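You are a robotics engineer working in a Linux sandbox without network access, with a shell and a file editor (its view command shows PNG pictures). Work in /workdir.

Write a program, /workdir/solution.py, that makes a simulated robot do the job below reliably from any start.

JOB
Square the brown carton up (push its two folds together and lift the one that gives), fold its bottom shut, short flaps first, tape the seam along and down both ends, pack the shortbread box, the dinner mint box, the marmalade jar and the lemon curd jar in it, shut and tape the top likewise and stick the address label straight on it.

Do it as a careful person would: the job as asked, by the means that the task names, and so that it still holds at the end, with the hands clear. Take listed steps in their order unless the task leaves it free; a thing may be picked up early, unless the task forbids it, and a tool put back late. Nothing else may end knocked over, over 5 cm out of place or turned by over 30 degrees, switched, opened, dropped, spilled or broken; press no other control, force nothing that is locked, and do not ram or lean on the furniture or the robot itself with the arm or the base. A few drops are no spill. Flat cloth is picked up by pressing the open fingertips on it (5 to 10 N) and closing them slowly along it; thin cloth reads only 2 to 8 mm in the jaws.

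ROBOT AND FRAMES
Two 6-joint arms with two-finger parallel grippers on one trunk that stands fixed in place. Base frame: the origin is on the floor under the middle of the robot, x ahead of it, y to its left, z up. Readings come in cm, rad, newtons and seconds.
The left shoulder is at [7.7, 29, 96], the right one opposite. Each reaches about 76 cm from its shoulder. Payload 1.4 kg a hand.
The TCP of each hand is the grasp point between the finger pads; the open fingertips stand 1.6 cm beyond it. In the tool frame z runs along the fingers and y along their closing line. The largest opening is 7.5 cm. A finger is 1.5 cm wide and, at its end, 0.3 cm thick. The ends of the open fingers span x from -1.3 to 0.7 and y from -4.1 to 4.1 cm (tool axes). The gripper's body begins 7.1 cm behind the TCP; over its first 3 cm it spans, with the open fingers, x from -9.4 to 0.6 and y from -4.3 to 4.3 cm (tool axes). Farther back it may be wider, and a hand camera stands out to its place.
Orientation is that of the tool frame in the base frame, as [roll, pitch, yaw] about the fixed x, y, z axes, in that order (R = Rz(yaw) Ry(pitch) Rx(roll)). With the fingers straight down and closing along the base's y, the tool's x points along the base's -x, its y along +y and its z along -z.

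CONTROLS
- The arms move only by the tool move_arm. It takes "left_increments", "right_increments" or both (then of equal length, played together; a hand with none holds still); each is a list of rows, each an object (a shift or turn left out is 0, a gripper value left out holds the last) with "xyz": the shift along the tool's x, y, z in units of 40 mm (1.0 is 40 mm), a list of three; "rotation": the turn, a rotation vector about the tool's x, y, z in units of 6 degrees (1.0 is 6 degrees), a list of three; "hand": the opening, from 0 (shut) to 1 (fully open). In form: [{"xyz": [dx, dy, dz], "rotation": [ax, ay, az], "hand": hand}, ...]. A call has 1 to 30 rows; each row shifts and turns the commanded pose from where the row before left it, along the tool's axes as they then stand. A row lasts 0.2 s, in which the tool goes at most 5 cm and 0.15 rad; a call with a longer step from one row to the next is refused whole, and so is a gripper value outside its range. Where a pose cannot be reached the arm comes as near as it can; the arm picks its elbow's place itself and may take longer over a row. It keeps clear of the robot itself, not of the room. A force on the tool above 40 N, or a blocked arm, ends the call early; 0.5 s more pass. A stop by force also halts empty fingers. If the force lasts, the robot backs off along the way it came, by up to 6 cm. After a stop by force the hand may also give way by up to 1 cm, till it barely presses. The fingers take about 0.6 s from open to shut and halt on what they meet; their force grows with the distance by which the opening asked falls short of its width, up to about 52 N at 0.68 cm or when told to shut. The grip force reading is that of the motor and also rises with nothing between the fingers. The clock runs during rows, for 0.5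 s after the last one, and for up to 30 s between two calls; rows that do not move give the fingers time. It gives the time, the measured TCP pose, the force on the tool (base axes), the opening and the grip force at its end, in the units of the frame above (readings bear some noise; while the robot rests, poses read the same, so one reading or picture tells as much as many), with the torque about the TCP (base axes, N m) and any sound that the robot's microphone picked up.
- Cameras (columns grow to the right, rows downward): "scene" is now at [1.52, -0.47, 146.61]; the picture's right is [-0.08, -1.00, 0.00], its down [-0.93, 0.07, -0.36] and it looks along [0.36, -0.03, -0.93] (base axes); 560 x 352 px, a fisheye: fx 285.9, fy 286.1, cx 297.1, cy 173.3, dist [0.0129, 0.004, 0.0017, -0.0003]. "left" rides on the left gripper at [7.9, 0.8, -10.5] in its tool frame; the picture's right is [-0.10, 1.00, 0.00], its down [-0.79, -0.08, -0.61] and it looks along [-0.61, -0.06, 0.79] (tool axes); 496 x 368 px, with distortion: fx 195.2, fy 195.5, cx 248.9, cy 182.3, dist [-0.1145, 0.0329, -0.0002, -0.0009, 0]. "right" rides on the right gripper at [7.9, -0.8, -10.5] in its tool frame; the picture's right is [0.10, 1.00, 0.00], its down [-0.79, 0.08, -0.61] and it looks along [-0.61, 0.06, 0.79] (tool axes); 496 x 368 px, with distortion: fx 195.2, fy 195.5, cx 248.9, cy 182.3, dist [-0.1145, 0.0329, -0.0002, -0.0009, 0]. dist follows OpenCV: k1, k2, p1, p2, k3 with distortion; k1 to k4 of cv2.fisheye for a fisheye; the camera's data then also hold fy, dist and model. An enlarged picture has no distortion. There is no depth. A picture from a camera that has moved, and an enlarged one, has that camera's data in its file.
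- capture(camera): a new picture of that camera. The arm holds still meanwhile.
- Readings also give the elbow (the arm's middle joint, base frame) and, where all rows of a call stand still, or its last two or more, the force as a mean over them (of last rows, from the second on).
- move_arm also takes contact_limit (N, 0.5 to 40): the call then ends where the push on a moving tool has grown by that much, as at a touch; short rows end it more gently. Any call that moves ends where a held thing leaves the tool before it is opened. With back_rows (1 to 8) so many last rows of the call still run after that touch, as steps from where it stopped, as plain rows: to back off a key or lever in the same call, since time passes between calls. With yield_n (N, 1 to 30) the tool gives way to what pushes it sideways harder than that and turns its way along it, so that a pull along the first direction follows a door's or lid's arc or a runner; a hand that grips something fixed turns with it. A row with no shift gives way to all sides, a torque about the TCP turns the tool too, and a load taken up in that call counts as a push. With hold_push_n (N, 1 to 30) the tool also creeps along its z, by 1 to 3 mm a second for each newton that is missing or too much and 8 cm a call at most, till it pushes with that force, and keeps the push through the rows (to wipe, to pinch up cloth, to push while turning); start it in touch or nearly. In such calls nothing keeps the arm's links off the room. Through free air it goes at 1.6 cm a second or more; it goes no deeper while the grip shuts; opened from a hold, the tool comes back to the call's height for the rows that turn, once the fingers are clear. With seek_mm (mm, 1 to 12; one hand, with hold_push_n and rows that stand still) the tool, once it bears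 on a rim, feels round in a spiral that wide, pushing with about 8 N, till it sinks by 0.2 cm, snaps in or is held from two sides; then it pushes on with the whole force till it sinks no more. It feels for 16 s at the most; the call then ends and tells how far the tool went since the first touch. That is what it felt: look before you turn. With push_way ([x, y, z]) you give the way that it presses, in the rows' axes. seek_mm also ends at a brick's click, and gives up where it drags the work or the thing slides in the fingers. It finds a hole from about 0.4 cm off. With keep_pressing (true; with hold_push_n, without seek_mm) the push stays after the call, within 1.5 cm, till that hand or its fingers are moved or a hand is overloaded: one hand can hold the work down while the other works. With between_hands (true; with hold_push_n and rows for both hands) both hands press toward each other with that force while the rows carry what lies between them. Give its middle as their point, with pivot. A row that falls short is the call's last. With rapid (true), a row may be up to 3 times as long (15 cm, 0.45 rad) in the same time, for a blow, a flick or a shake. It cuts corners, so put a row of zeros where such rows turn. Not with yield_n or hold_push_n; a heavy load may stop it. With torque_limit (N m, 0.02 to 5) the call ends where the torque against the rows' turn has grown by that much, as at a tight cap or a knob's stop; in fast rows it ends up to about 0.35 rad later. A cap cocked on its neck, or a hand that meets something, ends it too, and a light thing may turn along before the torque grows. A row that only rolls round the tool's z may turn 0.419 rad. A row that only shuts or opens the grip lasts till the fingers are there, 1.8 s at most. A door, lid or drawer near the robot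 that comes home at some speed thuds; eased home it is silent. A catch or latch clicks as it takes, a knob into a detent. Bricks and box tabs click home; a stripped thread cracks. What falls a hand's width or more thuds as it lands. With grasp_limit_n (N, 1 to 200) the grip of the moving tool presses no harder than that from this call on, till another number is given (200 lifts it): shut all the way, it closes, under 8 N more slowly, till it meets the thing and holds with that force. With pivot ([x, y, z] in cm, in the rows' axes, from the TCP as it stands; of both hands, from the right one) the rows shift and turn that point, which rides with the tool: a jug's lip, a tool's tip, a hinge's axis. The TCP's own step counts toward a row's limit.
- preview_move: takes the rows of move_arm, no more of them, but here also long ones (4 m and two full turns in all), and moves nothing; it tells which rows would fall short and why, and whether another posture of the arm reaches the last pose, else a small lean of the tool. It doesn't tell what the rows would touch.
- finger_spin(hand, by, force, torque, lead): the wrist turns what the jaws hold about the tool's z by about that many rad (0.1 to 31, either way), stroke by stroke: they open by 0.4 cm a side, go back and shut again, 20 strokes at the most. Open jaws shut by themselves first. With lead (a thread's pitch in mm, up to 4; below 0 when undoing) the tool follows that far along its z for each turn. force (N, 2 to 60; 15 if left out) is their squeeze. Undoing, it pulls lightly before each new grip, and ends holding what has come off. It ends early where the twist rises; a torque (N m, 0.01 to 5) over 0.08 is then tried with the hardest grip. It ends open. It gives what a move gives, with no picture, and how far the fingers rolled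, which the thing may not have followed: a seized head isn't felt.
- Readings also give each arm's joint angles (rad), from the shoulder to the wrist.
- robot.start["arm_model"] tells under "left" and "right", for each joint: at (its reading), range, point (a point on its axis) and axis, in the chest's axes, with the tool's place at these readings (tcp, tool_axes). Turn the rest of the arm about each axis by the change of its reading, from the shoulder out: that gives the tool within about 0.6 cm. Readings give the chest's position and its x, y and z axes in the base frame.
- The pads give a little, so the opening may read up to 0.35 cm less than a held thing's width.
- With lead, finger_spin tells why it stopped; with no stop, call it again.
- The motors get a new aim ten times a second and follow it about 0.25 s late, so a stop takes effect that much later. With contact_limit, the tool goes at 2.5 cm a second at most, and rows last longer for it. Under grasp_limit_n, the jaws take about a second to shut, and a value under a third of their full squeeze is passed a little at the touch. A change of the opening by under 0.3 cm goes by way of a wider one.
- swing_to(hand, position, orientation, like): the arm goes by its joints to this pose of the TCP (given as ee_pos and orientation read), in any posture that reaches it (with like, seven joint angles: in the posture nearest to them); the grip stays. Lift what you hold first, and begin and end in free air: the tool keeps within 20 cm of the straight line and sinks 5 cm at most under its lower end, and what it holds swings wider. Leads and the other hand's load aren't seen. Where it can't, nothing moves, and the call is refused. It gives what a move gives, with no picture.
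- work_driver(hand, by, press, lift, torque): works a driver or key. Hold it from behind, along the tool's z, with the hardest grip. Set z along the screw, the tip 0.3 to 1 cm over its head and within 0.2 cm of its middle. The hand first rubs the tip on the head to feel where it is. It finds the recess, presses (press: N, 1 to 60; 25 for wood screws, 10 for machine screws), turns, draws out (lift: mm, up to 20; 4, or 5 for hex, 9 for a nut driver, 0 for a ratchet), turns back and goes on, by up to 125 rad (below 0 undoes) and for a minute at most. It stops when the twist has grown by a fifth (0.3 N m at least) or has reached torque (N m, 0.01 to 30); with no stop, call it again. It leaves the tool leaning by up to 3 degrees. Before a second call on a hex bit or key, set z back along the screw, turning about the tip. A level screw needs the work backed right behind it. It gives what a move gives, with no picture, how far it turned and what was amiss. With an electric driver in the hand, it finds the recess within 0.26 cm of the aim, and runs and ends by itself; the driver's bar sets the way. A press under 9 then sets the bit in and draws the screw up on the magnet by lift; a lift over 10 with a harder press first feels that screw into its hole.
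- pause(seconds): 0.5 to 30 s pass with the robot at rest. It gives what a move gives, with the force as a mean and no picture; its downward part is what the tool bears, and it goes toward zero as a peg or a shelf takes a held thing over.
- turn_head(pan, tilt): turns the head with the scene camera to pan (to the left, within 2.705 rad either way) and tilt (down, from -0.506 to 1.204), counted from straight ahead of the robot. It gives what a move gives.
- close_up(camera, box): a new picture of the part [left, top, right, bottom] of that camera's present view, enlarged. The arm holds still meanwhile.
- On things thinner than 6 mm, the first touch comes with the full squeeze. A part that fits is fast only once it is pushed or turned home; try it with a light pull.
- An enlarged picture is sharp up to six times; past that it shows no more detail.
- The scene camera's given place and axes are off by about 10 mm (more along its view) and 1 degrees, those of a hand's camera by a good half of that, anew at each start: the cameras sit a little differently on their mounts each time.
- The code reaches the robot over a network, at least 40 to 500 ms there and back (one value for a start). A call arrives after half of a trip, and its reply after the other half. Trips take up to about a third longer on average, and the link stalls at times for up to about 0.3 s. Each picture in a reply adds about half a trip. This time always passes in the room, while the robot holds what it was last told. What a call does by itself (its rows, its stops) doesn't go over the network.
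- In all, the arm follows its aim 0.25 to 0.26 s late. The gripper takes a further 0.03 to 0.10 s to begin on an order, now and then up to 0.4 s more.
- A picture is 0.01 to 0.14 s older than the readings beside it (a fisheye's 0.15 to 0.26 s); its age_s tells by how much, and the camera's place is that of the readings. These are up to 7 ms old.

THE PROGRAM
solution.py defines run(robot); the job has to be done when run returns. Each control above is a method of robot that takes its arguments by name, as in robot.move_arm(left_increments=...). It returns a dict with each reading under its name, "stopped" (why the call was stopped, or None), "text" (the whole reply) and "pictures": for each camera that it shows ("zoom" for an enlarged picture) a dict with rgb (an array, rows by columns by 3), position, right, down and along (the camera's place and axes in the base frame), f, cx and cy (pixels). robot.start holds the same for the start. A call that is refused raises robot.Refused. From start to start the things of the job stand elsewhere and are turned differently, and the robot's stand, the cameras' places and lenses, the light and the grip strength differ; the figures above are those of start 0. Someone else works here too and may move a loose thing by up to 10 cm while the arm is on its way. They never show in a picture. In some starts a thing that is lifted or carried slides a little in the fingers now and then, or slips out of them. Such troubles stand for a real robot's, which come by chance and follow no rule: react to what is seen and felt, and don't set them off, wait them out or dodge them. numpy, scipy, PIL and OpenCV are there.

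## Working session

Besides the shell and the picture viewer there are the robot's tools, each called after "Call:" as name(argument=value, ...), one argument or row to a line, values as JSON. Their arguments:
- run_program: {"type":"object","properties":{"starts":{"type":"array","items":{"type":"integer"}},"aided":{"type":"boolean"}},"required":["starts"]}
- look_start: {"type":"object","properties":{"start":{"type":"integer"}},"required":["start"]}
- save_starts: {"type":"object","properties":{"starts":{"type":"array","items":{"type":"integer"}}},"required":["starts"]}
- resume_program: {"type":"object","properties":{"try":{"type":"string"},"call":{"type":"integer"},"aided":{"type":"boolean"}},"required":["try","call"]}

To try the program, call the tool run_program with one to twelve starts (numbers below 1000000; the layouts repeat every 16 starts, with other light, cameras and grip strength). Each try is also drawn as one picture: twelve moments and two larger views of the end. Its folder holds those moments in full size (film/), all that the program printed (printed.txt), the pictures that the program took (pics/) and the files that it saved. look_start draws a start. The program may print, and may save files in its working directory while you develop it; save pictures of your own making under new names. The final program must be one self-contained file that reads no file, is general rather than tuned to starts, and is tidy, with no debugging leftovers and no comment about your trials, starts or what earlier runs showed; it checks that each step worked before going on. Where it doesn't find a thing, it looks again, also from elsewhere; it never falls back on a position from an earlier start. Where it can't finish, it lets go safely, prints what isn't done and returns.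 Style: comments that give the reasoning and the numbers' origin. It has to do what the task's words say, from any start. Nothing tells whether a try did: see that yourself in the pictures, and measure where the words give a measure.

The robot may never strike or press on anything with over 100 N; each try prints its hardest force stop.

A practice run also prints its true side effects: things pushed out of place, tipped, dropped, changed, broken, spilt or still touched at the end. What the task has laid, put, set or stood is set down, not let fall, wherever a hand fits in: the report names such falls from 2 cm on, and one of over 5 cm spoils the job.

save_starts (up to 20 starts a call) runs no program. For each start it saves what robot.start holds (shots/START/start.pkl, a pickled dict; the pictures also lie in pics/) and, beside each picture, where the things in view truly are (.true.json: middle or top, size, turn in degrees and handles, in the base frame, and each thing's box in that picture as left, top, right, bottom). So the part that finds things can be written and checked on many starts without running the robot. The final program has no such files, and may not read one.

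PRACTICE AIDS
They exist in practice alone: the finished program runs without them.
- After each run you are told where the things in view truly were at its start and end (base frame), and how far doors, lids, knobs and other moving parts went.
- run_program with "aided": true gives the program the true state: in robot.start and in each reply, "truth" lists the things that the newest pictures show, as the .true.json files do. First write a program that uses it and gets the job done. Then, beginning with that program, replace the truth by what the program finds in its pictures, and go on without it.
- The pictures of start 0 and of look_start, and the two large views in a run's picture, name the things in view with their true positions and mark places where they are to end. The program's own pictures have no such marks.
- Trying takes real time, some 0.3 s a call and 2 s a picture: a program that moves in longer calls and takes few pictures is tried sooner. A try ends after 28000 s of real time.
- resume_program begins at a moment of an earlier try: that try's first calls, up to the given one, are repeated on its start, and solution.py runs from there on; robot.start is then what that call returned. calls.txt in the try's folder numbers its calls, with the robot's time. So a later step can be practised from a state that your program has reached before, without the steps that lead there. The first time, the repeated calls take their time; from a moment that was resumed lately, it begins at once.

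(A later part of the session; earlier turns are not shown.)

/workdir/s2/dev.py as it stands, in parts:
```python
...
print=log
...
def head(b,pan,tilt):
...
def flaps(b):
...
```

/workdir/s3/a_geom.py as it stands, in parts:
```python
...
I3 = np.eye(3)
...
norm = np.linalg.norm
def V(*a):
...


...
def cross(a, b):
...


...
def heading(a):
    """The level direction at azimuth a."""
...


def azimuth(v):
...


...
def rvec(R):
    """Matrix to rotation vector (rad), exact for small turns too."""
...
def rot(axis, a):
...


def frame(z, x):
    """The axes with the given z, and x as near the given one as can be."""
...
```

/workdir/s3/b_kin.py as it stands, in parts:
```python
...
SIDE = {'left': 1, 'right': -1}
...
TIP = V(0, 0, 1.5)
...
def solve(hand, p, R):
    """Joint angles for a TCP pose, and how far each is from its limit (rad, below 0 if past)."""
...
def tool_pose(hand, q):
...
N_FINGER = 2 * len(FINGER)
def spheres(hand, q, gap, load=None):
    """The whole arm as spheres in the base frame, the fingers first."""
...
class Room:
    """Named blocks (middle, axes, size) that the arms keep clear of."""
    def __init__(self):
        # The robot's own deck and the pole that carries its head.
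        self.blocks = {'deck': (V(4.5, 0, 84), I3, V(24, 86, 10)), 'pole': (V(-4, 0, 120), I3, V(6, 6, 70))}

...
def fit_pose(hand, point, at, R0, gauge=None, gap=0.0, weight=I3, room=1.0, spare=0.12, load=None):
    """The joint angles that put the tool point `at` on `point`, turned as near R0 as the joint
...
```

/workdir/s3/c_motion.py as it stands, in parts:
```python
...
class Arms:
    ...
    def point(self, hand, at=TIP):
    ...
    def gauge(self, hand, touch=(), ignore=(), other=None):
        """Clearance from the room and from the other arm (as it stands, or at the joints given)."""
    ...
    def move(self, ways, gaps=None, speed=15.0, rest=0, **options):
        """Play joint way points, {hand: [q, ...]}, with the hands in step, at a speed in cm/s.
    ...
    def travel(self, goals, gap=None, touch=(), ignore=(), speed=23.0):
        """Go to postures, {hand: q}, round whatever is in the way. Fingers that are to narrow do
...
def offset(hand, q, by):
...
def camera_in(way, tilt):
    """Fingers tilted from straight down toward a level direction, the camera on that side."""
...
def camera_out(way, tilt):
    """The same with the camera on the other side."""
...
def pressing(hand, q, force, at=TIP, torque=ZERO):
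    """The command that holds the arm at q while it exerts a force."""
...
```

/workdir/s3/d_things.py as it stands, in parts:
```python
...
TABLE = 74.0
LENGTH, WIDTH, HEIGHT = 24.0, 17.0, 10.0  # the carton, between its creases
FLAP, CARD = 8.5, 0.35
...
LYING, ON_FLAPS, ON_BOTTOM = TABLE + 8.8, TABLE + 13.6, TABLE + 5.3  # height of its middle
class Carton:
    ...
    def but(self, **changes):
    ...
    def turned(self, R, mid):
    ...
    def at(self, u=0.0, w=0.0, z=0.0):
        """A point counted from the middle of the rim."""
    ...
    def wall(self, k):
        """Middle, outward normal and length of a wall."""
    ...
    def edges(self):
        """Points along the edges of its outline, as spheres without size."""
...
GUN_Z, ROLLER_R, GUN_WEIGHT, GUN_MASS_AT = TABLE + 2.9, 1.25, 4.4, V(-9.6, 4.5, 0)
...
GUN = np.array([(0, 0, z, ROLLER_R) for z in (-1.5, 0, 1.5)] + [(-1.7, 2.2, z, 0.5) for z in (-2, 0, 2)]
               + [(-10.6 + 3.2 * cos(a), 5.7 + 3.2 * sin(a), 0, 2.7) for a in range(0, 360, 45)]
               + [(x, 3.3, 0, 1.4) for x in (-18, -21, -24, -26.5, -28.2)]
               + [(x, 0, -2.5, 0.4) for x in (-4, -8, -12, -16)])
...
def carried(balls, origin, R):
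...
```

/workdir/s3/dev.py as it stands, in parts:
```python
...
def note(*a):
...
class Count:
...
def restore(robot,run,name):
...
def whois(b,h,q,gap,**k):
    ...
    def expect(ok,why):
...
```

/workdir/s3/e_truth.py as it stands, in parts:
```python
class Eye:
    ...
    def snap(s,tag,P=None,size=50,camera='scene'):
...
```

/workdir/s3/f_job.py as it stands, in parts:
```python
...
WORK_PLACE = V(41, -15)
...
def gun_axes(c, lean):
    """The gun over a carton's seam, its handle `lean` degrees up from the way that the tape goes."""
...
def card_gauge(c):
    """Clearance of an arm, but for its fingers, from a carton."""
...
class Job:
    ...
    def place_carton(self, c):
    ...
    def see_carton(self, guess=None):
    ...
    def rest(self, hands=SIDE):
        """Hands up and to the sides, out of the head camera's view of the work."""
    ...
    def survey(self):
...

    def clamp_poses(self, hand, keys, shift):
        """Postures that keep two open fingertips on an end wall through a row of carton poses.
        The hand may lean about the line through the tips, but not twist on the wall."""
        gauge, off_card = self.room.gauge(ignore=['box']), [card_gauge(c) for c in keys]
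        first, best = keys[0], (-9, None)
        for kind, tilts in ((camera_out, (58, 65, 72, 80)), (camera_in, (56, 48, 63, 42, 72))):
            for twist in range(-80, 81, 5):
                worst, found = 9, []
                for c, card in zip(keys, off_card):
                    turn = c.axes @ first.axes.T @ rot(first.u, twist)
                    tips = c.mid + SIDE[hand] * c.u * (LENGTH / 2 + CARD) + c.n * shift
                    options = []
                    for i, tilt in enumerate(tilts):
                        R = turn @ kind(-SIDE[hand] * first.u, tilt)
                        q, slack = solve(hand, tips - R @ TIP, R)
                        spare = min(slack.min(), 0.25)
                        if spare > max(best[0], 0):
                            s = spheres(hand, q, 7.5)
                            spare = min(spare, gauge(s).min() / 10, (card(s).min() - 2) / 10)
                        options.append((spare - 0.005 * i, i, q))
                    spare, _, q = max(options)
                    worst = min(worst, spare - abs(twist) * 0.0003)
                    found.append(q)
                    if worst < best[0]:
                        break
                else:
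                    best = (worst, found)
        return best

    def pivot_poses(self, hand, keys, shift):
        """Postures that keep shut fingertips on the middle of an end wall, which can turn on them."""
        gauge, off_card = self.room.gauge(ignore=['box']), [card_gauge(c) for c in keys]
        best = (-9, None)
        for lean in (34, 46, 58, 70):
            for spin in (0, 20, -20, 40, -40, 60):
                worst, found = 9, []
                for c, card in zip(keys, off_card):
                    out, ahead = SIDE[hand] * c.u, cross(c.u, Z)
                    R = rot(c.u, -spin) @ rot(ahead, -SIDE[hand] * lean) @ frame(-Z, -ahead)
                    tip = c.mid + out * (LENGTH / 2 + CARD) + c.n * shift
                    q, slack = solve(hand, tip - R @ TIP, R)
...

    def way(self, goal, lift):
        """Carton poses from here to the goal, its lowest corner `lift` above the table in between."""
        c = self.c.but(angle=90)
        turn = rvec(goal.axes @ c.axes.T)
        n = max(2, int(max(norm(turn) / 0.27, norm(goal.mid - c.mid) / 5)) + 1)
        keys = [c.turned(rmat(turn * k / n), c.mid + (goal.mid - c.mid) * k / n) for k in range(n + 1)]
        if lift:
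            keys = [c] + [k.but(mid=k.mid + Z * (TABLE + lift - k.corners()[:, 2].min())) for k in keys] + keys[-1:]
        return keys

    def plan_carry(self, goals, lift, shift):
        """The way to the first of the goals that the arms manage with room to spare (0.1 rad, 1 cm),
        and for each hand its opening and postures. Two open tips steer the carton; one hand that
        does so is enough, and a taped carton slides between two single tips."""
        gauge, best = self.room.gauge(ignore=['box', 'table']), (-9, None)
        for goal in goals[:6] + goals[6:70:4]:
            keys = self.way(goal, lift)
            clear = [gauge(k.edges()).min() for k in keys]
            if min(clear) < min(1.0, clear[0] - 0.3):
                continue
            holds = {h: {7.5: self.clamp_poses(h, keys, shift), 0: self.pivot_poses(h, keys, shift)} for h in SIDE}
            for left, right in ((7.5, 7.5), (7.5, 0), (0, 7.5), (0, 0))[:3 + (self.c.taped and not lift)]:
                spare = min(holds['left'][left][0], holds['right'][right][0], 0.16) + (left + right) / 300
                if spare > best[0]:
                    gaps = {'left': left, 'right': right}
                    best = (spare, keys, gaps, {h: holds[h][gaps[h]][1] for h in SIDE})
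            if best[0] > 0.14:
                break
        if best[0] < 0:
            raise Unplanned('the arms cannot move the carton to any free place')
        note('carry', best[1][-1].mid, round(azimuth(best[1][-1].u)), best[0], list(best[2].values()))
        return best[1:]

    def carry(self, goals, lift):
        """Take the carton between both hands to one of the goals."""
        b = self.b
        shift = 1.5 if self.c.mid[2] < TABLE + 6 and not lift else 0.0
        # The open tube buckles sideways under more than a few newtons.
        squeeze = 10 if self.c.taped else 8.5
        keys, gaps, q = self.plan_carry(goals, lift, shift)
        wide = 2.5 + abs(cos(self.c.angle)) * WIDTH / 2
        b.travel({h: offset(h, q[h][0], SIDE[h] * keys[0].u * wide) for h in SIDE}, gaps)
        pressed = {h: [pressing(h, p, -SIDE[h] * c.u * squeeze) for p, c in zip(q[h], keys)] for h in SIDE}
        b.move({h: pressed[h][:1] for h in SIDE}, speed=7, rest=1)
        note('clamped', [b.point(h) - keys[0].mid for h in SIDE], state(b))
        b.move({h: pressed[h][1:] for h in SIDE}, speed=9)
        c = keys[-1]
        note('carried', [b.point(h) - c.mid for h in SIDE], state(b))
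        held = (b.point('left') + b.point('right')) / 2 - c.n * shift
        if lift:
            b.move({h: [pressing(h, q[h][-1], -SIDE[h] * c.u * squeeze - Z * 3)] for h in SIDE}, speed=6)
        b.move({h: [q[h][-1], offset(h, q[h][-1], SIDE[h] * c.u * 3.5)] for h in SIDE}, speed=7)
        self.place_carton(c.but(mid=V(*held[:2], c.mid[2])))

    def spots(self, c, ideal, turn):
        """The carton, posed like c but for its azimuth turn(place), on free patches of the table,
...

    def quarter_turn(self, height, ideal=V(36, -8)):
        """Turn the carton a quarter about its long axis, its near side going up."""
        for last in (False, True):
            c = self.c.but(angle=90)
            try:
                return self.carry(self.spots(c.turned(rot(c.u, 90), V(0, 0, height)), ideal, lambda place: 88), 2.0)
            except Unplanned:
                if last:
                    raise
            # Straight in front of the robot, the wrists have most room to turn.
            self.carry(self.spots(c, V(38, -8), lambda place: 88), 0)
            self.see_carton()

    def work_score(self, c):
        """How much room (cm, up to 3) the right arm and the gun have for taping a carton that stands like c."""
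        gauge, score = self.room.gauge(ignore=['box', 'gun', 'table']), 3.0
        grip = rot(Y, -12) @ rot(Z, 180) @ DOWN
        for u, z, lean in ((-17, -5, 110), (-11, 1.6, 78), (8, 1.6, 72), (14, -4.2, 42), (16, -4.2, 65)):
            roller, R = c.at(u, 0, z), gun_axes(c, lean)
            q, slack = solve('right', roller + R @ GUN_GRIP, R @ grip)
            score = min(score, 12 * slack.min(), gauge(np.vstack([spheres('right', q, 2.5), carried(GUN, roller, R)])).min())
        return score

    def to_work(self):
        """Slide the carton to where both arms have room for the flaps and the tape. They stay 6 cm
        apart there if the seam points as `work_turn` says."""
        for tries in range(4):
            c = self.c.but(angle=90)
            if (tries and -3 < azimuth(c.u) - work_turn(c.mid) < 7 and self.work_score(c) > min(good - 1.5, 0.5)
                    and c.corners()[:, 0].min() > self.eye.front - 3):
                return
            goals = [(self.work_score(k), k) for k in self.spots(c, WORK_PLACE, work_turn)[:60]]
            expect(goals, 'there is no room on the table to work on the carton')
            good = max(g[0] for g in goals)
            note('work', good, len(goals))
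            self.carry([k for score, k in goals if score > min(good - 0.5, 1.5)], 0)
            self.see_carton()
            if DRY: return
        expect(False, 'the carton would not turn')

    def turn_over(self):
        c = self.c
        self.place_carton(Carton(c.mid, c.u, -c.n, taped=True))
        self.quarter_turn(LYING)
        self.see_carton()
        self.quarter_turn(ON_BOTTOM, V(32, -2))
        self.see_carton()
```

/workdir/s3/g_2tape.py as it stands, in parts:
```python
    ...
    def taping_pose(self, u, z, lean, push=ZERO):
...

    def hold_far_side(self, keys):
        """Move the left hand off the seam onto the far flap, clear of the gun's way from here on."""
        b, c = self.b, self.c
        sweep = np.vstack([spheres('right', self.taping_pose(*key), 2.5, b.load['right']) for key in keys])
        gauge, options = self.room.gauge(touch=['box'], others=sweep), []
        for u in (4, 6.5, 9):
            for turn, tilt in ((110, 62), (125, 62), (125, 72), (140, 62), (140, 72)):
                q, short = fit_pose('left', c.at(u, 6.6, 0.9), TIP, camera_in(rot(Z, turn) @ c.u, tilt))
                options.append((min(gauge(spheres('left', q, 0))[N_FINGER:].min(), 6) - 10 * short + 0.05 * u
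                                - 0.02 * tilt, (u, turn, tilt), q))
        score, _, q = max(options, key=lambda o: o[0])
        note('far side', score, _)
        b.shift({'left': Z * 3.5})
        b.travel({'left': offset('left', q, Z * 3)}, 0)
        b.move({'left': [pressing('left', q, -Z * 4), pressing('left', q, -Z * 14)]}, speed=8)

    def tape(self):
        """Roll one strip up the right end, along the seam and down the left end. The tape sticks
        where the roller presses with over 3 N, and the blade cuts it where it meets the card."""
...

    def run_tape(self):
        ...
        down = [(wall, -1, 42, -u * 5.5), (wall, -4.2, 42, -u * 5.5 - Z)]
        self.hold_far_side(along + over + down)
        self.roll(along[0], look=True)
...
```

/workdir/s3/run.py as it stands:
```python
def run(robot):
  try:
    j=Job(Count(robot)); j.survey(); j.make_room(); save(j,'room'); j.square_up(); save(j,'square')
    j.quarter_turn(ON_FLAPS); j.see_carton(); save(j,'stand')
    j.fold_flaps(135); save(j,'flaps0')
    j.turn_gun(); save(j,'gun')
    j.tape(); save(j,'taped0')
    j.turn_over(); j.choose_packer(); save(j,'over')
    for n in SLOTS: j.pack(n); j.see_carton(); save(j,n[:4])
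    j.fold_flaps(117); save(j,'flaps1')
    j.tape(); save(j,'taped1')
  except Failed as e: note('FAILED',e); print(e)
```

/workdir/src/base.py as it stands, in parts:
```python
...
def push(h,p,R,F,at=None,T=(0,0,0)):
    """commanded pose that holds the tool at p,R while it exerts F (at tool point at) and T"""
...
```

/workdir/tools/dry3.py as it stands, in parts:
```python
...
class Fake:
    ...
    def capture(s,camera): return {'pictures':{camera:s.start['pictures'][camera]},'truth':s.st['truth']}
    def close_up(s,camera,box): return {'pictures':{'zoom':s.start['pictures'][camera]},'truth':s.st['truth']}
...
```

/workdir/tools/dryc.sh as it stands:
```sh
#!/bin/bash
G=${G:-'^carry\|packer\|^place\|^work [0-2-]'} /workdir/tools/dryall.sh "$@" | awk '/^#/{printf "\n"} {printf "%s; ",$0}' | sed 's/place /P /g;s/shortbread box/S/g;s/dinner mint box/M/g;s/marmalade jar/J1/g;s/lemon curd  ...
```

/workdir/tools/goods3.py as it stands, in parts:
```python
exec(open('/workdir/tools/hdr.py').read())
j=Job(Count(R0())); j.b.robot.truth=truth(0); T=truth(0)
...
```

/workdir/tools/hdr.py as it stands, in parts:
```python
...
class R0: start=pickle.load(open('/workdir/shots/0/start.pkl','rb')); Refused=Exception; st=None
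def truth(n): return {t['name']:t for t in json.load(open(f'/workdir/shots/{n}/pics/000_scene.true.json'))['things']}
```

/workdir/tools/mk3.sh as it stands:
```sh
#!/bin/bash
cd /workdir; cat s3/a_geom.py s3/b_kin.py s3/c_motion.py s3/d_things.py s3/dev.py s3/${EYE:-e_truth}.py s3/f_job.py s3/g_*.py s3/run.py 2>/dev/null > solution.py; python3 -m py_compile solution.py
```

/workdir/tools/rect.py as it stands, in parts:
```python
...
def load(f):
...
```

View /workdir/tmp/s.png

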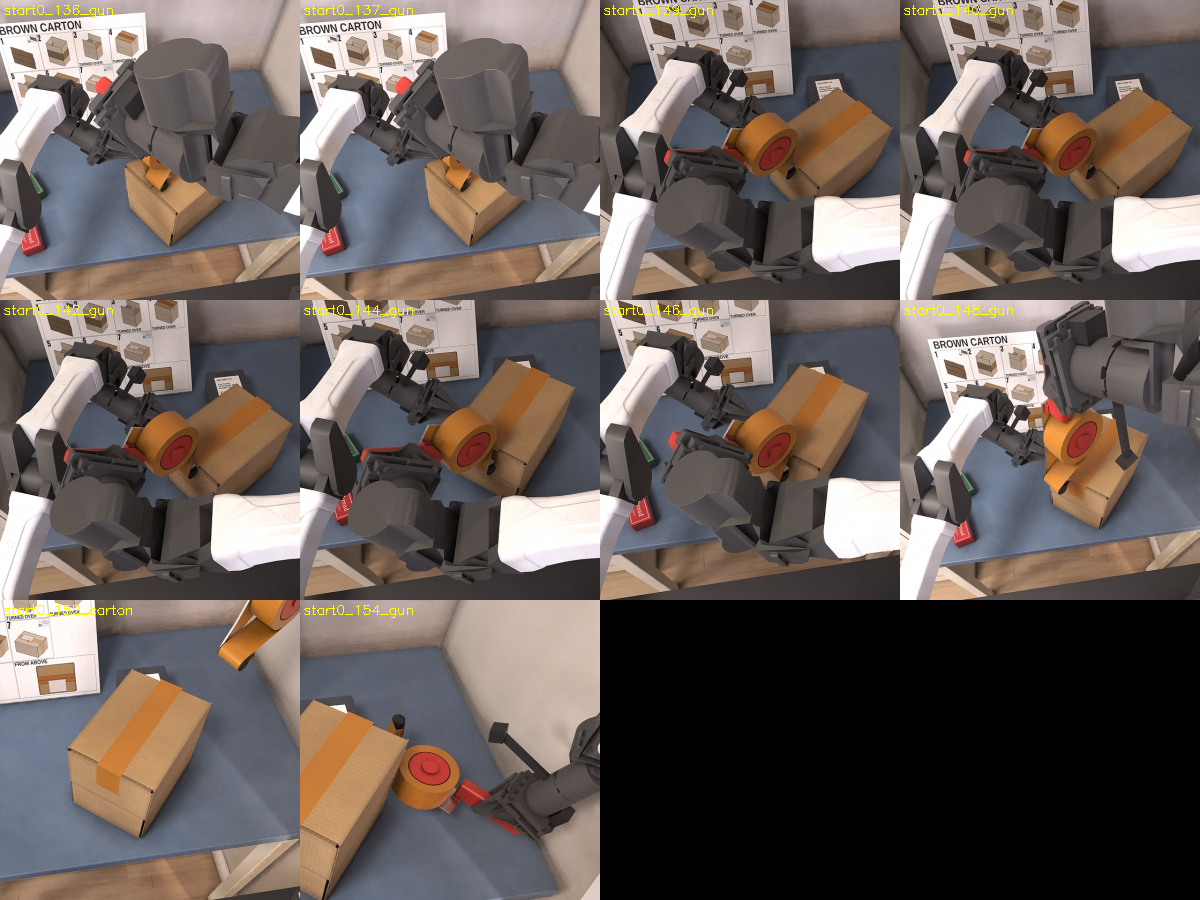

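```bash
cd /workdir; cat tools/hdr.py; cat > tmp/t1.py <<'E'
exec(open('/workdir/tools/hdr.py').read())
class F:
    start=R0.start; Refused=Exception; st={}
j=restore(F(),'053_start3','dinn'); j.place_carton(j.c.but(left=64,right=63,mid=V(29.9,-7,79.2)))
c=j.c.but(angle=90)
goals=j.spots(c,WORK_PLACE,work_turn)[:8]
g=j.room.gauge(ignore=['box','table'])
for k in goals:
    keys=j.way(k,0)
    print(k.mid,round(azimuth(k.u)),round(min(g(x.edges()).min() for x in keys),1),[(round(j.clamp_poses(h,keys,1.5)[0],2),round(j.pivot_poses(h,keys,1.5)[0],2)) for h in SIDE])
E
python3 tmp/t1.py
```

```text
import os,sys,pickle,json,glob,importlib.util,numpy as np
os.environ["DRY"]="1"; os.chdir('/workdir/tmp')
sp=importlib.util.spec_from_file_location('sol','/workdir/solution.py'); S=importlib.util.module_from_spec(sp); sys.modules['sol']=S; sp.loader.exec_module(S)
globals().update({k:v for k,v in S.__dict__.items() if not k.startswith('__')})
class R0: start=pickle.load(open('/workdir/shots/0/start.pkl','rb')); Refused=Exception; st=None
def truth(n): return {t['name']:t for t in json.load(open(f'/workdir/shots/{n}/pics/000_scene.true.json'))['things']}
[ 40.  -16.   79.2] 124 2.6 [(0.25, 0.25), (-0.12, -0.19)]
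[ 40.  -14.   79.2] 126 2.6 [(0.25, 0.25), (-0.12, -0.28)]
[ 42.  -16.   79.2] 124 2.6 [(0.25, 0.25), (-0.13, -0.3)]
[ 42.  -14.   79.2] 126 2.6 [(0.25, 0.25), (-0.21, -0.3)]
[ 40.  -18.   79.2] 122 2.5 [(0.25, 0.25), (-0.12, -0.15)]
[ 40.  -12.   79.2] 128 2.6 [(0.25, 0.25), (-0.09, -0.28)]
[ 42.  -12.   79.2] 128 2.6 [(0.25, 0.25), (-0.08, -0.3)]
[ 44.  -14.   79.2] 127 2.6 [(0.25, 0.25), (-0.21, -0.3)]
```

```bash
cd /workdir; python3 - <<'E'
f='s3/f_job.py'; s=open(f).read()
a=s.index("    def clamp_poses"); b=s.index("    def way(self")
s=s[:a]+'''    def clamp_poses(self, hand, keys, shift):
        """A score and postures that keep two open fingertips on an end wall through a row of carton
        poses. The hand may lean about the line through the tips, but not twist on the wall. A tube
        with no flap folded stays square only as far as that line runs across it."""
        gauge, off_card = self.room.gauge(ignore=['box']), [card_gauge(c) for c in keys]
        first, best = keys[0], (-9, None)
        loose = not first.taped and first.flaps['left'] < 40
        for kind, tilts in ((camera_out, (58, 65, 72, 80)), (camera_in, (56, 48, 63, 42, 72))):
            for twist in range(-90, 91, 5):
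                across = abs(rot(first.u, twist) @ cross(first.u, Z) @ first.w)
                share = 0.25 + 0.75 * across ** 2 if loose else 1 - abs(twist) / 800
                worst, found = 9, []
                for c, card in zip(keys, off_card):
                    turn = c.axes @ first.axes.T @ rot(first.u, twist)
                    tips = c.mid + SIDE[hand] * c.u * (LENGTH / 2 + CARD) + shift
                    options = []
                    for i, tilt in enumerate(tilts):
                        R = turn @ kind(-SIDE[hand] * first.u, tilt)
                        q, slack = solve(hand, tips - R @ TIP, R)
                        spare = min(slack.min(), 0.25)
                        if spare > max(best[0], 0):
                            s = spheres(hand, q, 7.5)
                            spare = min(spare, gauge(s).min() / 10, (card(s).min() - 2) / 10)
                        options.append((spare - 0.005 * i, i, q))
                    spare, _, q = max(options)
                    worst = min(worst, spare, 0.2 * share)
                    found.append(q)
                    if worst <= best[0]:
                        break
                else:
                    best = (worst, found)
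        return best

    def pivot_poses(self, hand, keys, shift):
        """The same for shut fingertips, on which the wall can turn. From one pose to the next the
        hand may change its lean and spin by a step."""
        gauge, ways = self.room.gauge(ignore=['box']), None
        for c in keys:
            ahead, card, onward = cross(c.u, Z), card_gauge(c), {}
            tip = c.mid + SIDE[hand] * c.u * (LENGTH / 2 + CARD) + shift
            for i, j in np.ndindex(5, 10):
                before = [(0.2, 0, [])] if ways is None else [
                    (w[0], w[1] - abs(i - k[0]) - abs(j - k[1]), w[2]) for k, w in ways.items()
                    if abs(i - k[0]) < 2 and abs(j - k[1]) < 2]
                R = rot(c.u, 60 - 15 * j) @ rot(ahead, -SIDE[hand] * (30 + 10 * i)) @ frame(-Z, -ahead)
                q, slack = solve(hand, tip - R @ TIP, R)
                if before and slack.min() > 0:
                    s = spheres(hand, q, 0)
                    spare = min(slack.min(), gauge(s).min() / 10, (card(s).min() - 0.5) / 6)
                    if spare > 0:
                        onward[i, j] = max(((min(w[0], spare), w[1] - 0.1 * abs(j - 4), w[2] + [q]) for w in before),
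                                           key=lambda w: w[:2])
            ways = onward
        return max(ways.values(), key=lambda w: w[:2], default=(-9, 0, None))[::2]

'''+s[b:]
s=s.replace("""                spare = min(holds['left'][left][0], holds['right'][right][0], 0.16) + (left + right) / 300
                if spare > best[0]:""","""                spare = min(holds['left'][left][0], holds['right'][right][0])
                spare *= 0.8 + (left + right) / 75
                if spare > best[0]:""")
s=s.replace("if best[0] > 0.14:","if best[0] > 0.12:")
s=s.replace("shift = 1.5 if self.c.mid[2] < TABLE + 6 and not lift else 0.0","""# Pressing makes the leaning fingers ride up by 0.8 cm. The packed carton is taken higher up, for room.
        shift = Z * (1.0 if self.c.mid[2] < TABLE + 6 and not lift else -0.8)""")
s=s.replace("held = (b.point('left') + b.point('right')) / 2 - c.n * shift","held = (b.point('left') + b.point('right')) / 2")
a=s.index("    def quarter_turn"); b=s.index("    def work_score")
s=s[:a]+'''    def bring_carton(self, goals, lift):
        """Carry it to one of goals(); if need be by way of a place straight in front of the robot,
        where the wrists have most room."""
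        try:
            self.carry(goals(), lift)
        except Unplanned:
            self.carry(self.spots(self.c.but(angle=90), V(39, -9), lambda place: 94), 0)
            self.see_carton()
            self.carry(goals(), lift)
        return self.see_carton()

    def quarter_turn(self, height, ideal=V(38, -8)):
        """Turn the carton a quarter about its long axis, its near side going up."""
        c = self.c.but(angle=90).turned(rot(self.c.u, 90), V(0, 0, height))
        self.bring_carton(lambda: self.spots(c, ideal, lambda place: 88), 2.0)

    def stand_up(self):
        self.quarter_turn(ON_FLAPS)
        for _ in range(3):
            if abs(self.c.angle - 90) < 9:
                return
            # Fingertips set across both end walls square them again.
            self.bring_carton(lambda: self.spots(self.c.but(angle=90), V(38, -8), lambda place: 90), 0)
        expect(abs(self.c.angle - 90) < 14, 'the carton does not stay square')

'''+s[b:]
s=s.replace("""            self.carry([k for score, k in goals if score > min(good - 0.5, 1.5)], 0)
            self.see_carton()
""","""            self.bring_carton(lambda: [k for score, k in goals if score > min(good - 0.5, 1.5)], 0)
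""")
s=s.replace("""        self.quarter_turn(LYING)
        self.see_carton()
        self.quarter_turn(ON_BOTTOM, V(32, -2))
        self.see_carton()""","""        self.quarter_turn(LYING)
        self.quarter_turn(ON_BOTTOM, V(35, -2))""")
open(f,'w').write(s)
f='s3/b_kin.py'; s=open(f).read()
s=s.replace("""        # The robot's own deck and the pole that carries its head.
        self.blocks = {'deck': (V(4.5, 0, 84), I3, V(24, 86, 10))""","""        # The robot's own deck, with the 1.5 cm that it keeps from it, and the pole that carries its head.
        self.blocks = {'deck': (V(4.5, 0, 84), I3, V(27, 86, 13))""")
open(f,'w').write(s)
f='s3/g_2tape.py'; s=open(f).read()
s=s.replace("for u in (4, 6.5, 9):","for u in (1, 3, 5):").replace("((110, 62), (125, 62), (125, 72), (140, 62), (140, 72))","((95, 62), (95, 72), (110, 62), (110, 72), (125, 62), (125, 72))")
s=s.replace("min(gauge(spheres('left', q, 0))[N_FINGER:].min(), 6) - 10 * short + 0.05 * u","min(gauge(spheres('left', q, 4))[N_FINGER:].min(), 6) - 10 * short - 0.1 * u")
s=s.replace("b.travel({'left': offset('left', q, Z * 3)}, 0)","b.travel({'left': offset('left', q, Z * 3)}, 4)")
open(f,'w').write(s)
s=open('s3/run.py').read().replace("j.quarter_turn(ON_FLAPS); j.see_carton();","j.stand_up();"); open('s3/run.py','w').write(s)
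E
cp s3/run.py s3/run_main.txt; tools/mk3.sh; time G='^carry\|packer\|^far side\|^work [0-2-]\|FAILED' tools/dryc.sh 0 2 3 7 1 6
```

```text
#0 dry ok 648 s 266 calls; c [40 -8] 0.15 Tp; c [44 -16] 125 0.18 Tp; far side 2.55 (5, 110, 62); c [44 -8] 0.16 Tp; c [40 -10] 0.09 Tp; packer right -0.24 0.75; work 2.11 43; c [46 -14] 128 0.18 Tp; far side 2.33 (1, 125, 62); 
#2 dry ok 375 s 151 calls; c [42 -18] 0.1 Tp; c [40 -16] 124 0.18 Tp; far side 3.12 (3, 95, 62); c [38 -8] 0.14 pT; c [34 0] 0.09 pT; packer left 0.72 0.73; FAILED the M cannot be stood anywhere better; 
#3 dry ok 614 s 246 calls; c [38 -8] 0.16 Tp; c [40 -16] 124 0.18 Tp; far side 3.12 (3, 95, 62); c [40 -16] 0.15 Tp; c [46 -6] 0.07 Tp; packer right -0.36 0.5; work 1.59 60; c [44 -16] 125 0.18 Tp; far side 2.26 (1, 125, 62); 
#7 dry ok 585 s 227 calls; c [38 -8] 0.16 Tp; c [40 -16] 124 0.18 TT; far side 3.12 (3, 95, 62); c [38 -8] 0.18 TT; c [34 -6] 0.07 pT; packer left 0.56 0.84; work 0.6 60; c [40 -16] 124 0.18 Tp; far side 2.43 (5, 110, 62); 
#1 dry ok 127 s 64 calls; c [40 -2] 94 0.06 pT; c [32 0] 0.11 pT; work 1.48 19; c [36 -6] 94 0.2 TT; FAILED the arms cannot move the carton to any free place; 
#6 dry ok 623 s 255 calls; c [38 -8] 0.14 Tp; c [40 -16] 124 0.18 Tp; far side 3.12 (3, 95, 62); c [40 -8] 0.17 Tp; c [42 -10] 0.09 Tp; packer right -0.39 0.7; work 0.85 52; c [46 2] 144 0.12 Tp; far side 1.34 (5, 125, 62); 
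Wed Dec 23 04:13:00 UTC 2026
real	2m8.766s
user	3m39.641s
sys	0m0.725s
```

```bash
cd /workdir; cat > s3/run.py <<'E'
def run(robot):
    j=Job(Count(robot)); j.rest(); b=j.b; rng=np.random.default_rng(1)
    r=Room(); r.blocks={'deck':(V(4.5,0,84),I3,V(24,86,10))}; g=r.gauge(); n=0
    while n<46:
        h=['left','right'][n%2]; s=SIDE[h]
        p=V(rng.uniform(22,36),s*rng.uniform(-5,30),rng.uniform(78,90)); way=heading(-s*90+rng.uniform(-50,50))
        R=rot(way,rng.uniform(-90,90))@[camera_in,camera_out][int(rng.integers(2))](way,rng.uniform(20,75))
        qs=[solve(h,p+X*k,R) for k in np.arange(10,-0.1,-.5)]
        if min(x[1].min() for x in qs)<.05: continue
        c=[g(spheres(h,x[0],7.5)) for x in qs]
        if c[0].min()<5 or c[-1].min()>-1.5: continue
        n+=1; q0=b.told[h]; P=[tool_pose(h,q0+(qs[0][0]-q0)*k/8) for k in range(9)]+[tool_pose(h,x[0]) for x in qs[1:]]
        rows=[{'xyz':(R1.T@(p2-p1)/4).tolist(),'rotation':(np.degrees(rvec(R1.T@R2))/6).tolist(),'hand':1} for (p1,R1),(p2,R2) in zip(P,P[1:])]
        t=robot.preview_move(**{h+'_increments':rows})['text']
        import re
        m=re.search(r'rows? (\d+)',t); k=int(m.group(1))-8 if m and 'body' in t else None
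        if k is not None and k>=0: note(h,k,round(c[k].min(),1),c[k].argmin(),spheres(h,qs[k][0],7.5)[c[k].argmin()])
        else: note(h,'?',round(c[-1].min(),1),c[-1].argmin(),t[:150].replace('\n',' '))
E
tools/mk3.sh
```

```text
(no output)
```

Call:
run_program(
  starts=[3],
)

```text
start 3: the program ran to its end; ended at 13 s after 47 calls; force stops 0; side effects: none; picture: runs/054_start3/film.png
truly, at the start (base frame, cm): shortbread box middle [39.6, 16.0, 75.8], turned 178.0 degrees; brown carton inside top [39.2, -6.7, 82.8], turned -98.0 degrees; dinner mint box middle [63.6, 9.5, 75.5], turned 110.0 degrees; marmalade jar middle [58.4, 21.0, 77.0], turned 179.0 degrees; lemon curd jar middle [40.1, 25.6, 77.0], turned 11.0 degrees; address label middle [67.1, -29.1, 81.5], turned -84.0 degrees; brown carton front bottom flap middle [34.4, -6.0, 74.2], turned to 0.0 degrees (shut 90.0, open 0.0); brown carton left bottom flap middle [35.3, -2.6, 74.9], turned to 0.0 degrees (shut 90.0, open 0.0); brown carton back bottom flap middle [31.9, -22.8, 75.2], turned to 0.0 degrees (shut 90.0, open 0.0); brown carton left wall middle [44.2, -3.9, 74.9], turned to 2.0 degrees (shut 90.0, open 0.0); brown carton back wall middle [41.1, -24.2, 75.2], turned to 178.0 degrees (shut 90.0, open 0.0); brown carton front top flap middle [52.9, -8.8, 74.2], turned to 0.0 degrees (shut 90.0, open 0.0); brown carton left top flap middle [53.1, -5.2, 74.9], turned to 0.0 degrees (shut 90.0, open 0.0); brown carton back top flap middle [50.4, -25.6, 75.2], turned to 0.0 degrees (shut 90.0, open 0.0); microwave timer dial middle [53.0, 41.7, 100.7], turned to 0.0 degrees (shut 0.0, open 300.0); microwave power dial middle [53.0, 41.7, 110.4], turned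 to 180.0 degrees (shut 0.0, open 180.0)
truly, at the end (base frame, cm): shortbread box middle [39.6, 16.0, 75.8], turned 178.0 degrees; brown carton inside top [39.2, -6.7, 82.8], turned -98.0 degrees; dinner mint box middle [63.6, 9.5, 75.5], turned 110.0 degrees; marmalade jar middle [58.4, 21.0, 77.0], turned 179.0 degrees; lemon curd jar middle [40.1, 25.6, 77.0], turned 11.0 degrees; address label middle [67.1, -29.1, 81.5], turned -84.0 degrees; microwave timer dial middle [53.0, 41.7, 100.7], turned to 0.0 degrees (shut 0.0, open 300.0); microwave power dial middle [53.0, 41.7, 110.4], turned to 180.0 degrees (shut 0.0, open 180.0); brown carton right bottom flap middle [31.7, -26.3, 74.5], turned to -0.0 degrees (shut 90.0, open 0.0); brown carton right wall middle [40.6, -27.7, 74.5], turned to 2.0 degrees (shut 90.0, open 0.0); brown carton back bottom flap middle [31.9, -22.8, 75.2], turned to 0.0 degrees (shut 90.0, open 0.0); microwave door middle [55.8, 64.6, 105.1], turned to 0.0 degrees (shut 0.0, open 100.0); brown carton back wall middle [41.1, -24.2, 75.2], turned to 178.0 degrees (shut 90.0, open 0.0); red tape gun middle [53.4, -45.7, 76.9], turned 5.0 degrees; brown carton right top flap middle [49.5, -29.0, 74.5], turned to -0.0 degrees (shut 90.0, open 0.0); brown carton back top flap middle [50.4, -25.6, 75.2], turned to 0.0 degrees (shut 90.0, open 0.0)
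truly, parts that move: brown carton front bottom flap turns from 90 (shut) to 0 (open) degrees: 0 at the start, 0 to 0 on the way, 0 at the end; brown carton left bottom flap turns from 90 (shut) to 0 (open) degrees: 0 at the start, 0 to 0 on the way, 0 at the end; brown carton back bottom flap turns from 90 (shut) to 0 (open) degrees: 0 at the start, 0 to 0 on the way, 0 at the end; brown carton left wall turns from 90 (shut) to 0 (open) degrees: 2 at the start, 2 to 2 on the way, 2 at the end; brown carton back wall turns from 90 (shut) to 0 (open) degrees: 178 at the start, 178 to 178 on the way, 178 at the end; brown carton front top flap turns from 90 (shut) to 0 (open) degrees: 0 at the start, 0 to 0 on the way, 0 at the end; brown carton left top flap turns from 90 (shut) to 0 (open) degrees: 0 at the start, 0 to 0 on the way, 0 at the end; brown carton back top flap turns from 90 (shut) to 0 (open) degrees: 0 at the start, 0 to 0 on the way, 0 at the end
```

```bash
cd /workdir; cat runs/054*/log.txt | cut -c1-170 | sort -k4,4n
```

```text
right ? -1.7 13 every row is in reach
left 20 -2.2 14 [15.6 27.9 80.5  1.4]
left 13 -1.3 15 [16.6 29.5 83.2  1.4]
left 14 -1.5 15 [16.4 32.  88.2  1.4]
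left 20 -3.0 15 [14.9 27.3 83.2  1.4]
left ? -2.3 15 every row is in reach
right ? -2.1 15 every row is in reach
right ? -2.3 15 every row is in reach
right ? -2.7 15 every row is in reach
right ? -3.2 15 every row is in reach
left ? -2.2 28 every row is in reach
left ? -2.5 29 every row is in reach
left 15 -2.0 31 [15.9 13.9 83.4  1.4]
left ? -1.9 31 every row is in reach
left ? -2.6 31 every row is in reach
right 15 -1.6 31 [ 16.4 -30.6  86.7   1.4]
right 18 -1.4 31 [ 16.5 -19.6  84.3   1.4]
right 18 -2.3 31 [ 15.6 -23.3  82.5   1.4]
right ? -2.1 31 every row is in reach
right ? -2.6 31 every row is in reach
left 18 -1.2 35 [16.  28.2 89.1  1.3]
left 20 -1.8 35 [14.8 36.1 88.5  1.3]
left 11 -0.4 56 [18.2 37.7 83.5  2.1]
left 14 -0.8 56 [17.8 35.4 85.6  2.1]
left 17 -0.9 56 [17.7 37.4 83.3  2.1]
left 17 -1.4 56 [17.2 14.3 84.4  2.1]
left 18 -1.0 56 [17.6 24.6 81.2  2.1]
left 18 -1.1 56 [17.5 25.7 81.6  2.1]
left 19 -1.3 56 [17.3  7.  86.5  2.1]
left 19 -1.5 56 [17.1 20.5 80.8  2.1]
left ? -2.1 56 every row is in reach
left ? -3.1 56 every row is in reach
left ? -3.4 56 every row is in reach
right 13 -1.3 56 [17.3 -9.  85.7  2.1]
right 14 -1.3 56 [ 17.3 -13.4  84.4   2.1]
right 14 -1.3 56 [ 17.3 -21.4  85.9   2.1]
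right 16 -1.3 56 [ 17.3 -40.2  85.7   2.1]
right 16 -1.5 56 [ 17.1 -24.6  85.5   2.1]
right 18 -0.6 56 [ 18.  -23.5  86.3   2.1]
right 18 -1.2 56 [ 17.4 -10.8  82.4   2.1]
right 18 -1.2 56 [ 17.4 -24.8  84.    2.1]
right 19 -1.2 56 [17.4 -8.8 81.3  2.1]
right 19 -1.6 56 [ 17.  -37.4  84.1   2.1]
right 20 -2.5 56 [16.1 -6.9 87.8  2.1]
right ? -2.9 56 every row is in reach
right 19 -1.5 58 [ 19.  -36.   88.6   4. ]
```

```bash
cd /workdir; cp s3/run_main.txt s3/run.py; python3 - <<'E'
f='s3/b_kin.py'; s=open(f).read()
s=s.replace("""        # The robot's own deck, with the 1.5 cm that it keeps from it, and the pole that carries its head.
        self.blocks = {'deck': (V(4.5, 0, 84), I3, V(27, 86, 13))""","""        # The robot's own deck and the pole that carries its head.
        self.blocks = {'deck': (V(4.5, 0, 84), I3, V(24, 86, 10))""")
open(f,'w').write(s)
f='s3/f_job.py'; s=open(f).read()
s=s.replace("if best[0] < 0:\n            raise Unpl","if best[0] < 0.035:\n            raise Unpl")
open(f,'w').write(s)
E
tools/mk3.sh; cat > tmp/t1.py <<'E'
exec(open('/workdir/tools/hdr.py').read())
class F:
    start=R0.start; Refused=Exception; st={}
j=restore(F(),'053_start3','hold0'); b=j.b
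for z in (87.6,79.3):
  j.place_carton(j.c.but(mid=V(41,-15.5,z))); c=j.c
  u, wall, top = c.u, LENGTH / 2 + CARD + ROLLER_R, 0.4 + ROLLER_R
  keys=[(-3,top,80),(3, top, 78), (8, top, 72), (10.8, top, 66),(11, top + 0.3, 64), (wall, top + 0.3, 52), (wall + 0.4, -0.9, 42),(wall,-4.2,42),(wall,-4.2,55)]
  sweep = np.vstack([spheres('right', j.taping_pose(*key), 2.5) for key in keys]); gs=np.vstack([carried(GUN,c.at(k[0],0,k[1]),gun_axes(c,k[2])) for k in keys])
  g=j.room.gauge(touch=['box'],others=sweep); g2=j.room.gauge(touch=['box'],others=gs); print(z)
  for turn,tilt in ((80,62),(95,62),(95,72),(110,52),(110,62),(110,72),(125,62),(125,72),(140,62)):
    o=[]
    for uu in (-2,1,3,5,7,9):
        q,sh=fit_pose('left',c.at(uu,6.6,.9),TIP,camera_in(rot(Z,turn)@c.u,tilt)); s=spheres('left',q,4)
        a=(norm(s[:,None,:3]-sweep[:,:3],axis=2)-sweep[:,3]-s[:,3:]).min(); a2=(norm(s[:,None,:3]-gs[:,:3],axis=2)-gs[:,3]-s[:,3:]).min()
        o.append(f"{a:.1f}/{a2:.1f}/{j.room.gauge(touch=['box'])(s).min():.1f}/{np.degrees(norm(rvec(tool_pose('left',q)[1]@camera_in(rot(Z,turn)@c.u,tilt).T))):.0f}")
    print(turn,tilt,*o)
E
python3 tmp/t1.py
```

```text
87.6
80 62 5.2/3.6/3.7/42 5.7/2.8/4.2/38 5.0/3.4/5.3/38 5.9/3.1/5.3/34 6.7/3.2/5.4/31 5.8/2.7/6.8/35
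95 62 5.2/3.5/3.7/28 5.8/2.7/4.3/24 5.8/3.2/4.8/22 5.8/3.0/5.4/22 5.4/2.5/6.3/29 4.1/0.2/7.2/37
95 72 5.3/3.6/3.6/26 5.9/2.7/4.0/24 6.0/3.2/4.7/25 6.9/2.9/4.6/20 7.2/3.0/5.0/19 7.7/2.9/5.9/19
110 52 4.5/3.3/3.9/16 5.1/2.5/4.5/11 4.9/3.3/5.3/16 5.1/3.1/5.8/19 6.4/2.9/5.7/3 6.9/2.8/6.5/2
110 62 5.1/3.4/3.6/14 5.8/2.6/4.2/10 5.7/3.2/4.9/14 5.5/3.2/5.5/24 5.7/3.3/6.0/25 7.5/2.8/6.1/3
110 72 4.7/3.6/0.1/54 6.0/2.7/3.9/10 6.4/3.2/4.2/7 6.9/2.9/4.4/6 6.4/3.3/5.6/27 6.4/3.6/6.4/39
125 62 5.0/3.3/3.7/0 5.5/2.4/3.7/0 5.9/2.8/3.7/0 6.2/2.6/3.9/0 6.5/2.5/4.7/0 6.8/2.4/5.7/0
125 72 5.2/3.5/3.5/2 5.7/2.5/3.3/1 6.2/2.9/3.2/0 6.5/2.6/3.4/0 6.8/2.5/4.3/0 7.1/2.5/5.4/0
140 62 4.6/3.2/3.7/14 5.5/2.3/3.5/13 5.7/2.7/3.4/12 5.9/2.5/3.6/11 6.3/2.3/4.6/10 6.9/2.2/5.7/9
79.3
80 62 5.0/3.5/3.7/42 5.5/2.7/4.7/37 5.8/3.4/5.0/34 6.0/3.1/5.4/31 5.7/3.4/6.2/30 5.3/2.5/6.8/32
95 62 5.0/3.5/3.8/27 5.7/2.6/4.3/24 6.0/3.3/4.9/20 5.9/3.0/5.6/19 5.4/3.4/6.5/26 4.9/1.9/6.9/32
95 72 5.0/3.6/3.6/26 5.7/2.7/3.0/25 6.2/3.2/4.4/21 6.7/2.9/4.7/19 6.8/3.1/5.1/18 6.5/3.3/6.1/23
110 52 4.8/3.4/4.3/13 5.2/2.6/4.9/8 5.5/3.1/5.3/5 5.8/3.1/5.6/11 6.2/3.0/6.0/0 6.4/2.8/6.6/0
110 62 5.0/3.4/3.8/13 5.7/2.6/4.3/9 6.1/3.1/4.7/8 6.2/3.2/5.2/16 6.7/3.0/5.3/1 7.0/2.9/6.1/0
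110 72 5.0/3.5/3.6/12 5.7/2.7/3.1/12 6.2/3.1/4.0/9 6.7/2.9/4.6/5 6.4/3.3/5.6/23 7.3/2.9/4.6/3
125 62 5.1/3.3/3.7/0 5.4/2.4/3.7/0 5.7/2.8/3.7/0 6.0/2.6/3.9/0 6.5/2.5/4.7/0 7.1/2.4/5.7/0
125 72 5.1/3.5/3.5/2 5.8/2.5/3.3/1 5.9/2.9/3.2/0 6.2/2.6/3.4/0 6.6/2.5/4.3/0 7.1/2.5/4.5/0
140 62 4.9/3.2/3.7/14 5.2/2.3/3.5/13 5.6/2.7/3.4/12 6.1/2.5/3.6/11 6.8/2.3/4.6/10 7.5/2.2/5.7/9
```

```bash
cd /workdir; python3 - <<'E'
f='s3/g_2tape.py'; s=open(f).read()
a=s.index("    def hold_far_side"); b=s.index("    def tape(self)")
s=s[:a]+'''    def hold_far_side(self):
        """Move the left hand off the seam onto the far flap, 2.5 cm clear of the gun's way. Bearing on
        the middle of the far wall, it keeps the carton from turning under the roller's push."""
        b, c = self.b, self.c
        q = fit_pose('left', c.at(3, 6.5, 0.9), TIP, camera_in(rot(Z, 122) @ c.u, 62))[0]
        b.shift({'left': Z * 3.5})
        b.travel({'left': offset('left', q, Z * 3)}, 3)
        b.move({'left': [pressing('left', q, -Z * 4), pressing('left', q, -Z * 15)]}, speed=8)

'''+s[b:]
s=s.replace("self.hold_far_side(along + over + down)","self.hold_far_side()")
open(f,'w').write(s)
E
python3 - <<'E'
import json
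for n in range(16):
    T={t['name']:t for t in json.load(open(f'/workdir/shots/{n}/pics/000_scene.true.json'))['things']}
    l=T.get('address label'); f=T.get('label feeder')
    print(n,l and {k:l[k] for k in l if k in('centre','yaw','tilt')}, f and f['centre'], T['brown carton inside']['top'][:2])
print(l,f)
import pickle,glob
for p in glob.glob('/workdir/runs/053_start2/shot_*'):
    t=pickle.load(open(p,'rb'))[1]
    if 'label feeder' in t: print(t['label feeder']); break
E
```

```text
0 {'centre': [68.5, -23.5, 81.5], 'yaw': -90.0, 'tilt': 0} None [43.0, 0.0]
1 {'centre': [52.8, -22.5, 81.5], 'yaw': -97.0, 'tilt': 0} None [25.4, -3.8]
2 {'centre': [59.4, -34.4, 81.5], 'yaw': -74.0, 'tilt': 0} None [28.9, -10.0]
3 {'centre': [67.1, -29.1, 81.5], 'yaw': -84.0, 'tilt': 0} None [39.2, -6.7]
4 {'centre': [58.9, -28.2, 81.5], 'yaw': -85.0, 'tilt': 0} None [24.9, -4.1]
5 {'centre': [58.1, -38.3, 81.5], 'yaw': -103.0, 'tilt': 0} None [36.5, -11.7]
6 {'centre': [63.5, -23.5, 81.5], 'yaw': -90.0, 'tilt': 0} None [38.0, 0.0]
7 {'centre': [61.4, -34.0, 81.5], 'yaw': -65.0, 'tilt': 0} None [37.5, -8.7]
8 {'centre': [56.0, -30.7, 81.5], 'yaw': -93.0, 'tilt': 0} None [30.9, -13.6]
9 {'centre': [73.9, -23.4, 81.5], 'yaw': -104.0, 'tilt': 0} None [43.1, -3.6]
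10 {'centre': [64.0, -31.9, 81.5], 'yaw': -90.0, 'tilt': 0} None [38.1, -11.9]
11 {'centre': [61.2, -34.6, 81.5], 'yaw': -88.0, 'tilt': 0} None [29.6, -9.4]
12 {'centre': [67.6, -37.8, 81.5], 'yaw': -102.0, 'tilt': 0} None [44.9, -17.4]
13 {'centre': [63.5, -28.5, 81.5], 'yaw': -90.0, 'tilt': 0} None [38.0, -5.0]
14 {'centre': [68.1, -33.0, 81.5], 'yaw': -80.0, 'tilt': 0} None [37.3, -2.9]
15 {'centre': [64.2, -31.6, 81.5], 'yaw': -92.0, 'tilt': 0} None [38.7, -12.4]
{'name': 'address label', 'centre': [64.2, -31.6, 81.5], 'size': [7.6, 11.4, 0.0], 'yaw': -92.0, 'tilt': 0, 'foot_top_z': [81.4, 81.6]} None
{'name': 'label feeder', 'centre': [61.9, -33.7, 77.7], 'size': [12.0, 11.8, 7.5], 'yaw': -74.0, 'tilt': 0, 'foot_top_z': [74.0, 81.5]}
```

```bash
cd /workdir; cat > s3/run.py <<'E'
def run(robot):
    j=Job(Count(robot)); j.survey(); b=j.b; t=b.robot.truth['address label']; L=V(*t['centre']); a=heading(t['yaw']+90)
    j.eye.snap('lab',L,26)
    for k,(d,z,tilt,turn) in enumerate(((16,3,80,0),(12,1.5,85,0),(13,3,80,35))):
        w=rot(Z,turn)@a
        q=fit_pose('right',L-w*d+Z*z,TIP,camera_in(w,tilt) if 0 else camera_out(w,tilt)@rot(Z,90),j.room.gauge())[0]; note(whois(b,'right',q,7.5),tool_pose('right',q)[1]*10)
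        b.travel({'right':q},7.5); p=b.robot.capture(camera='right')['pictures']['right']; j.eye.snap('lab',camera='right')
        dd=L-p['position']; u=p['cx']+p['f']*(dd@p['right'])/(dd@p['along']); v=p['cy']+p['f']*(dd@p['down'])/(dd@p['along'])
        z=b.robot.close_up(camera='right',box=[int(max(0,u-90)),int(max(0,v-90)),int(min(496,u+90)),int(min(368,v+90))])['pictures']['zoom']
        pickle.dump((z,b.robot.now,{},{}),open(f'shot_{b.robot.calls:03d}_lab.pkl','wb'))
E
tools/mk3.sh; python3 tools/dry3.py 3; cat tmp/log.txt
```

```text
dry ok 11 s 5 calls
[(0.4, 'gun body', 31), (4.8, 'box wall far', 29)] [[-1.2  2.5  9.6]
 [ 9.9  0.3  1.2]
 [-0.   9.7 -2.5]]
[(-1.1, 'gun body', 31), (3.0, 'box wall far', 29)] [[-1.4  2.1  9.7]
 [ 9.9  0.4  1.3]
 [-0.1  9.8 -2.2]]
[(-0.5, 'gun body', 31), (5.3, 'table', 31)] [[-6.6  1.3  7.4]
 [ 7.5  1.1  6.5]
 [-0.   9.8 -1.7]]
```

```bash
cd /workdir; sed -i 's/((16,3,80,0),(12,1.5,85,0),(13,3,80,35))/((14,6,72,0),(9,2,72,0),(10,5,70,-40))/; s/7\.5/2.5/g' s3/run.py; tools/mk3.sh; python3 tools/dry3.py 3; grep "(" tmp/log.txt
```

```text
dry ok 11 s 5 calls
[(6.2, 'gun body', 31), (10.1, 'dispenser', 17)] [[-1.   3.1  9.5]
[(2.2, 'gun body', 31), (4.0, 'dispenser', 17)] [[-1.   3.1  9.5]
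[(4.3, 'dispenser', 16), (9.8, 'box wall far', 20)] [[ 5.4  2.8  7.9]
```

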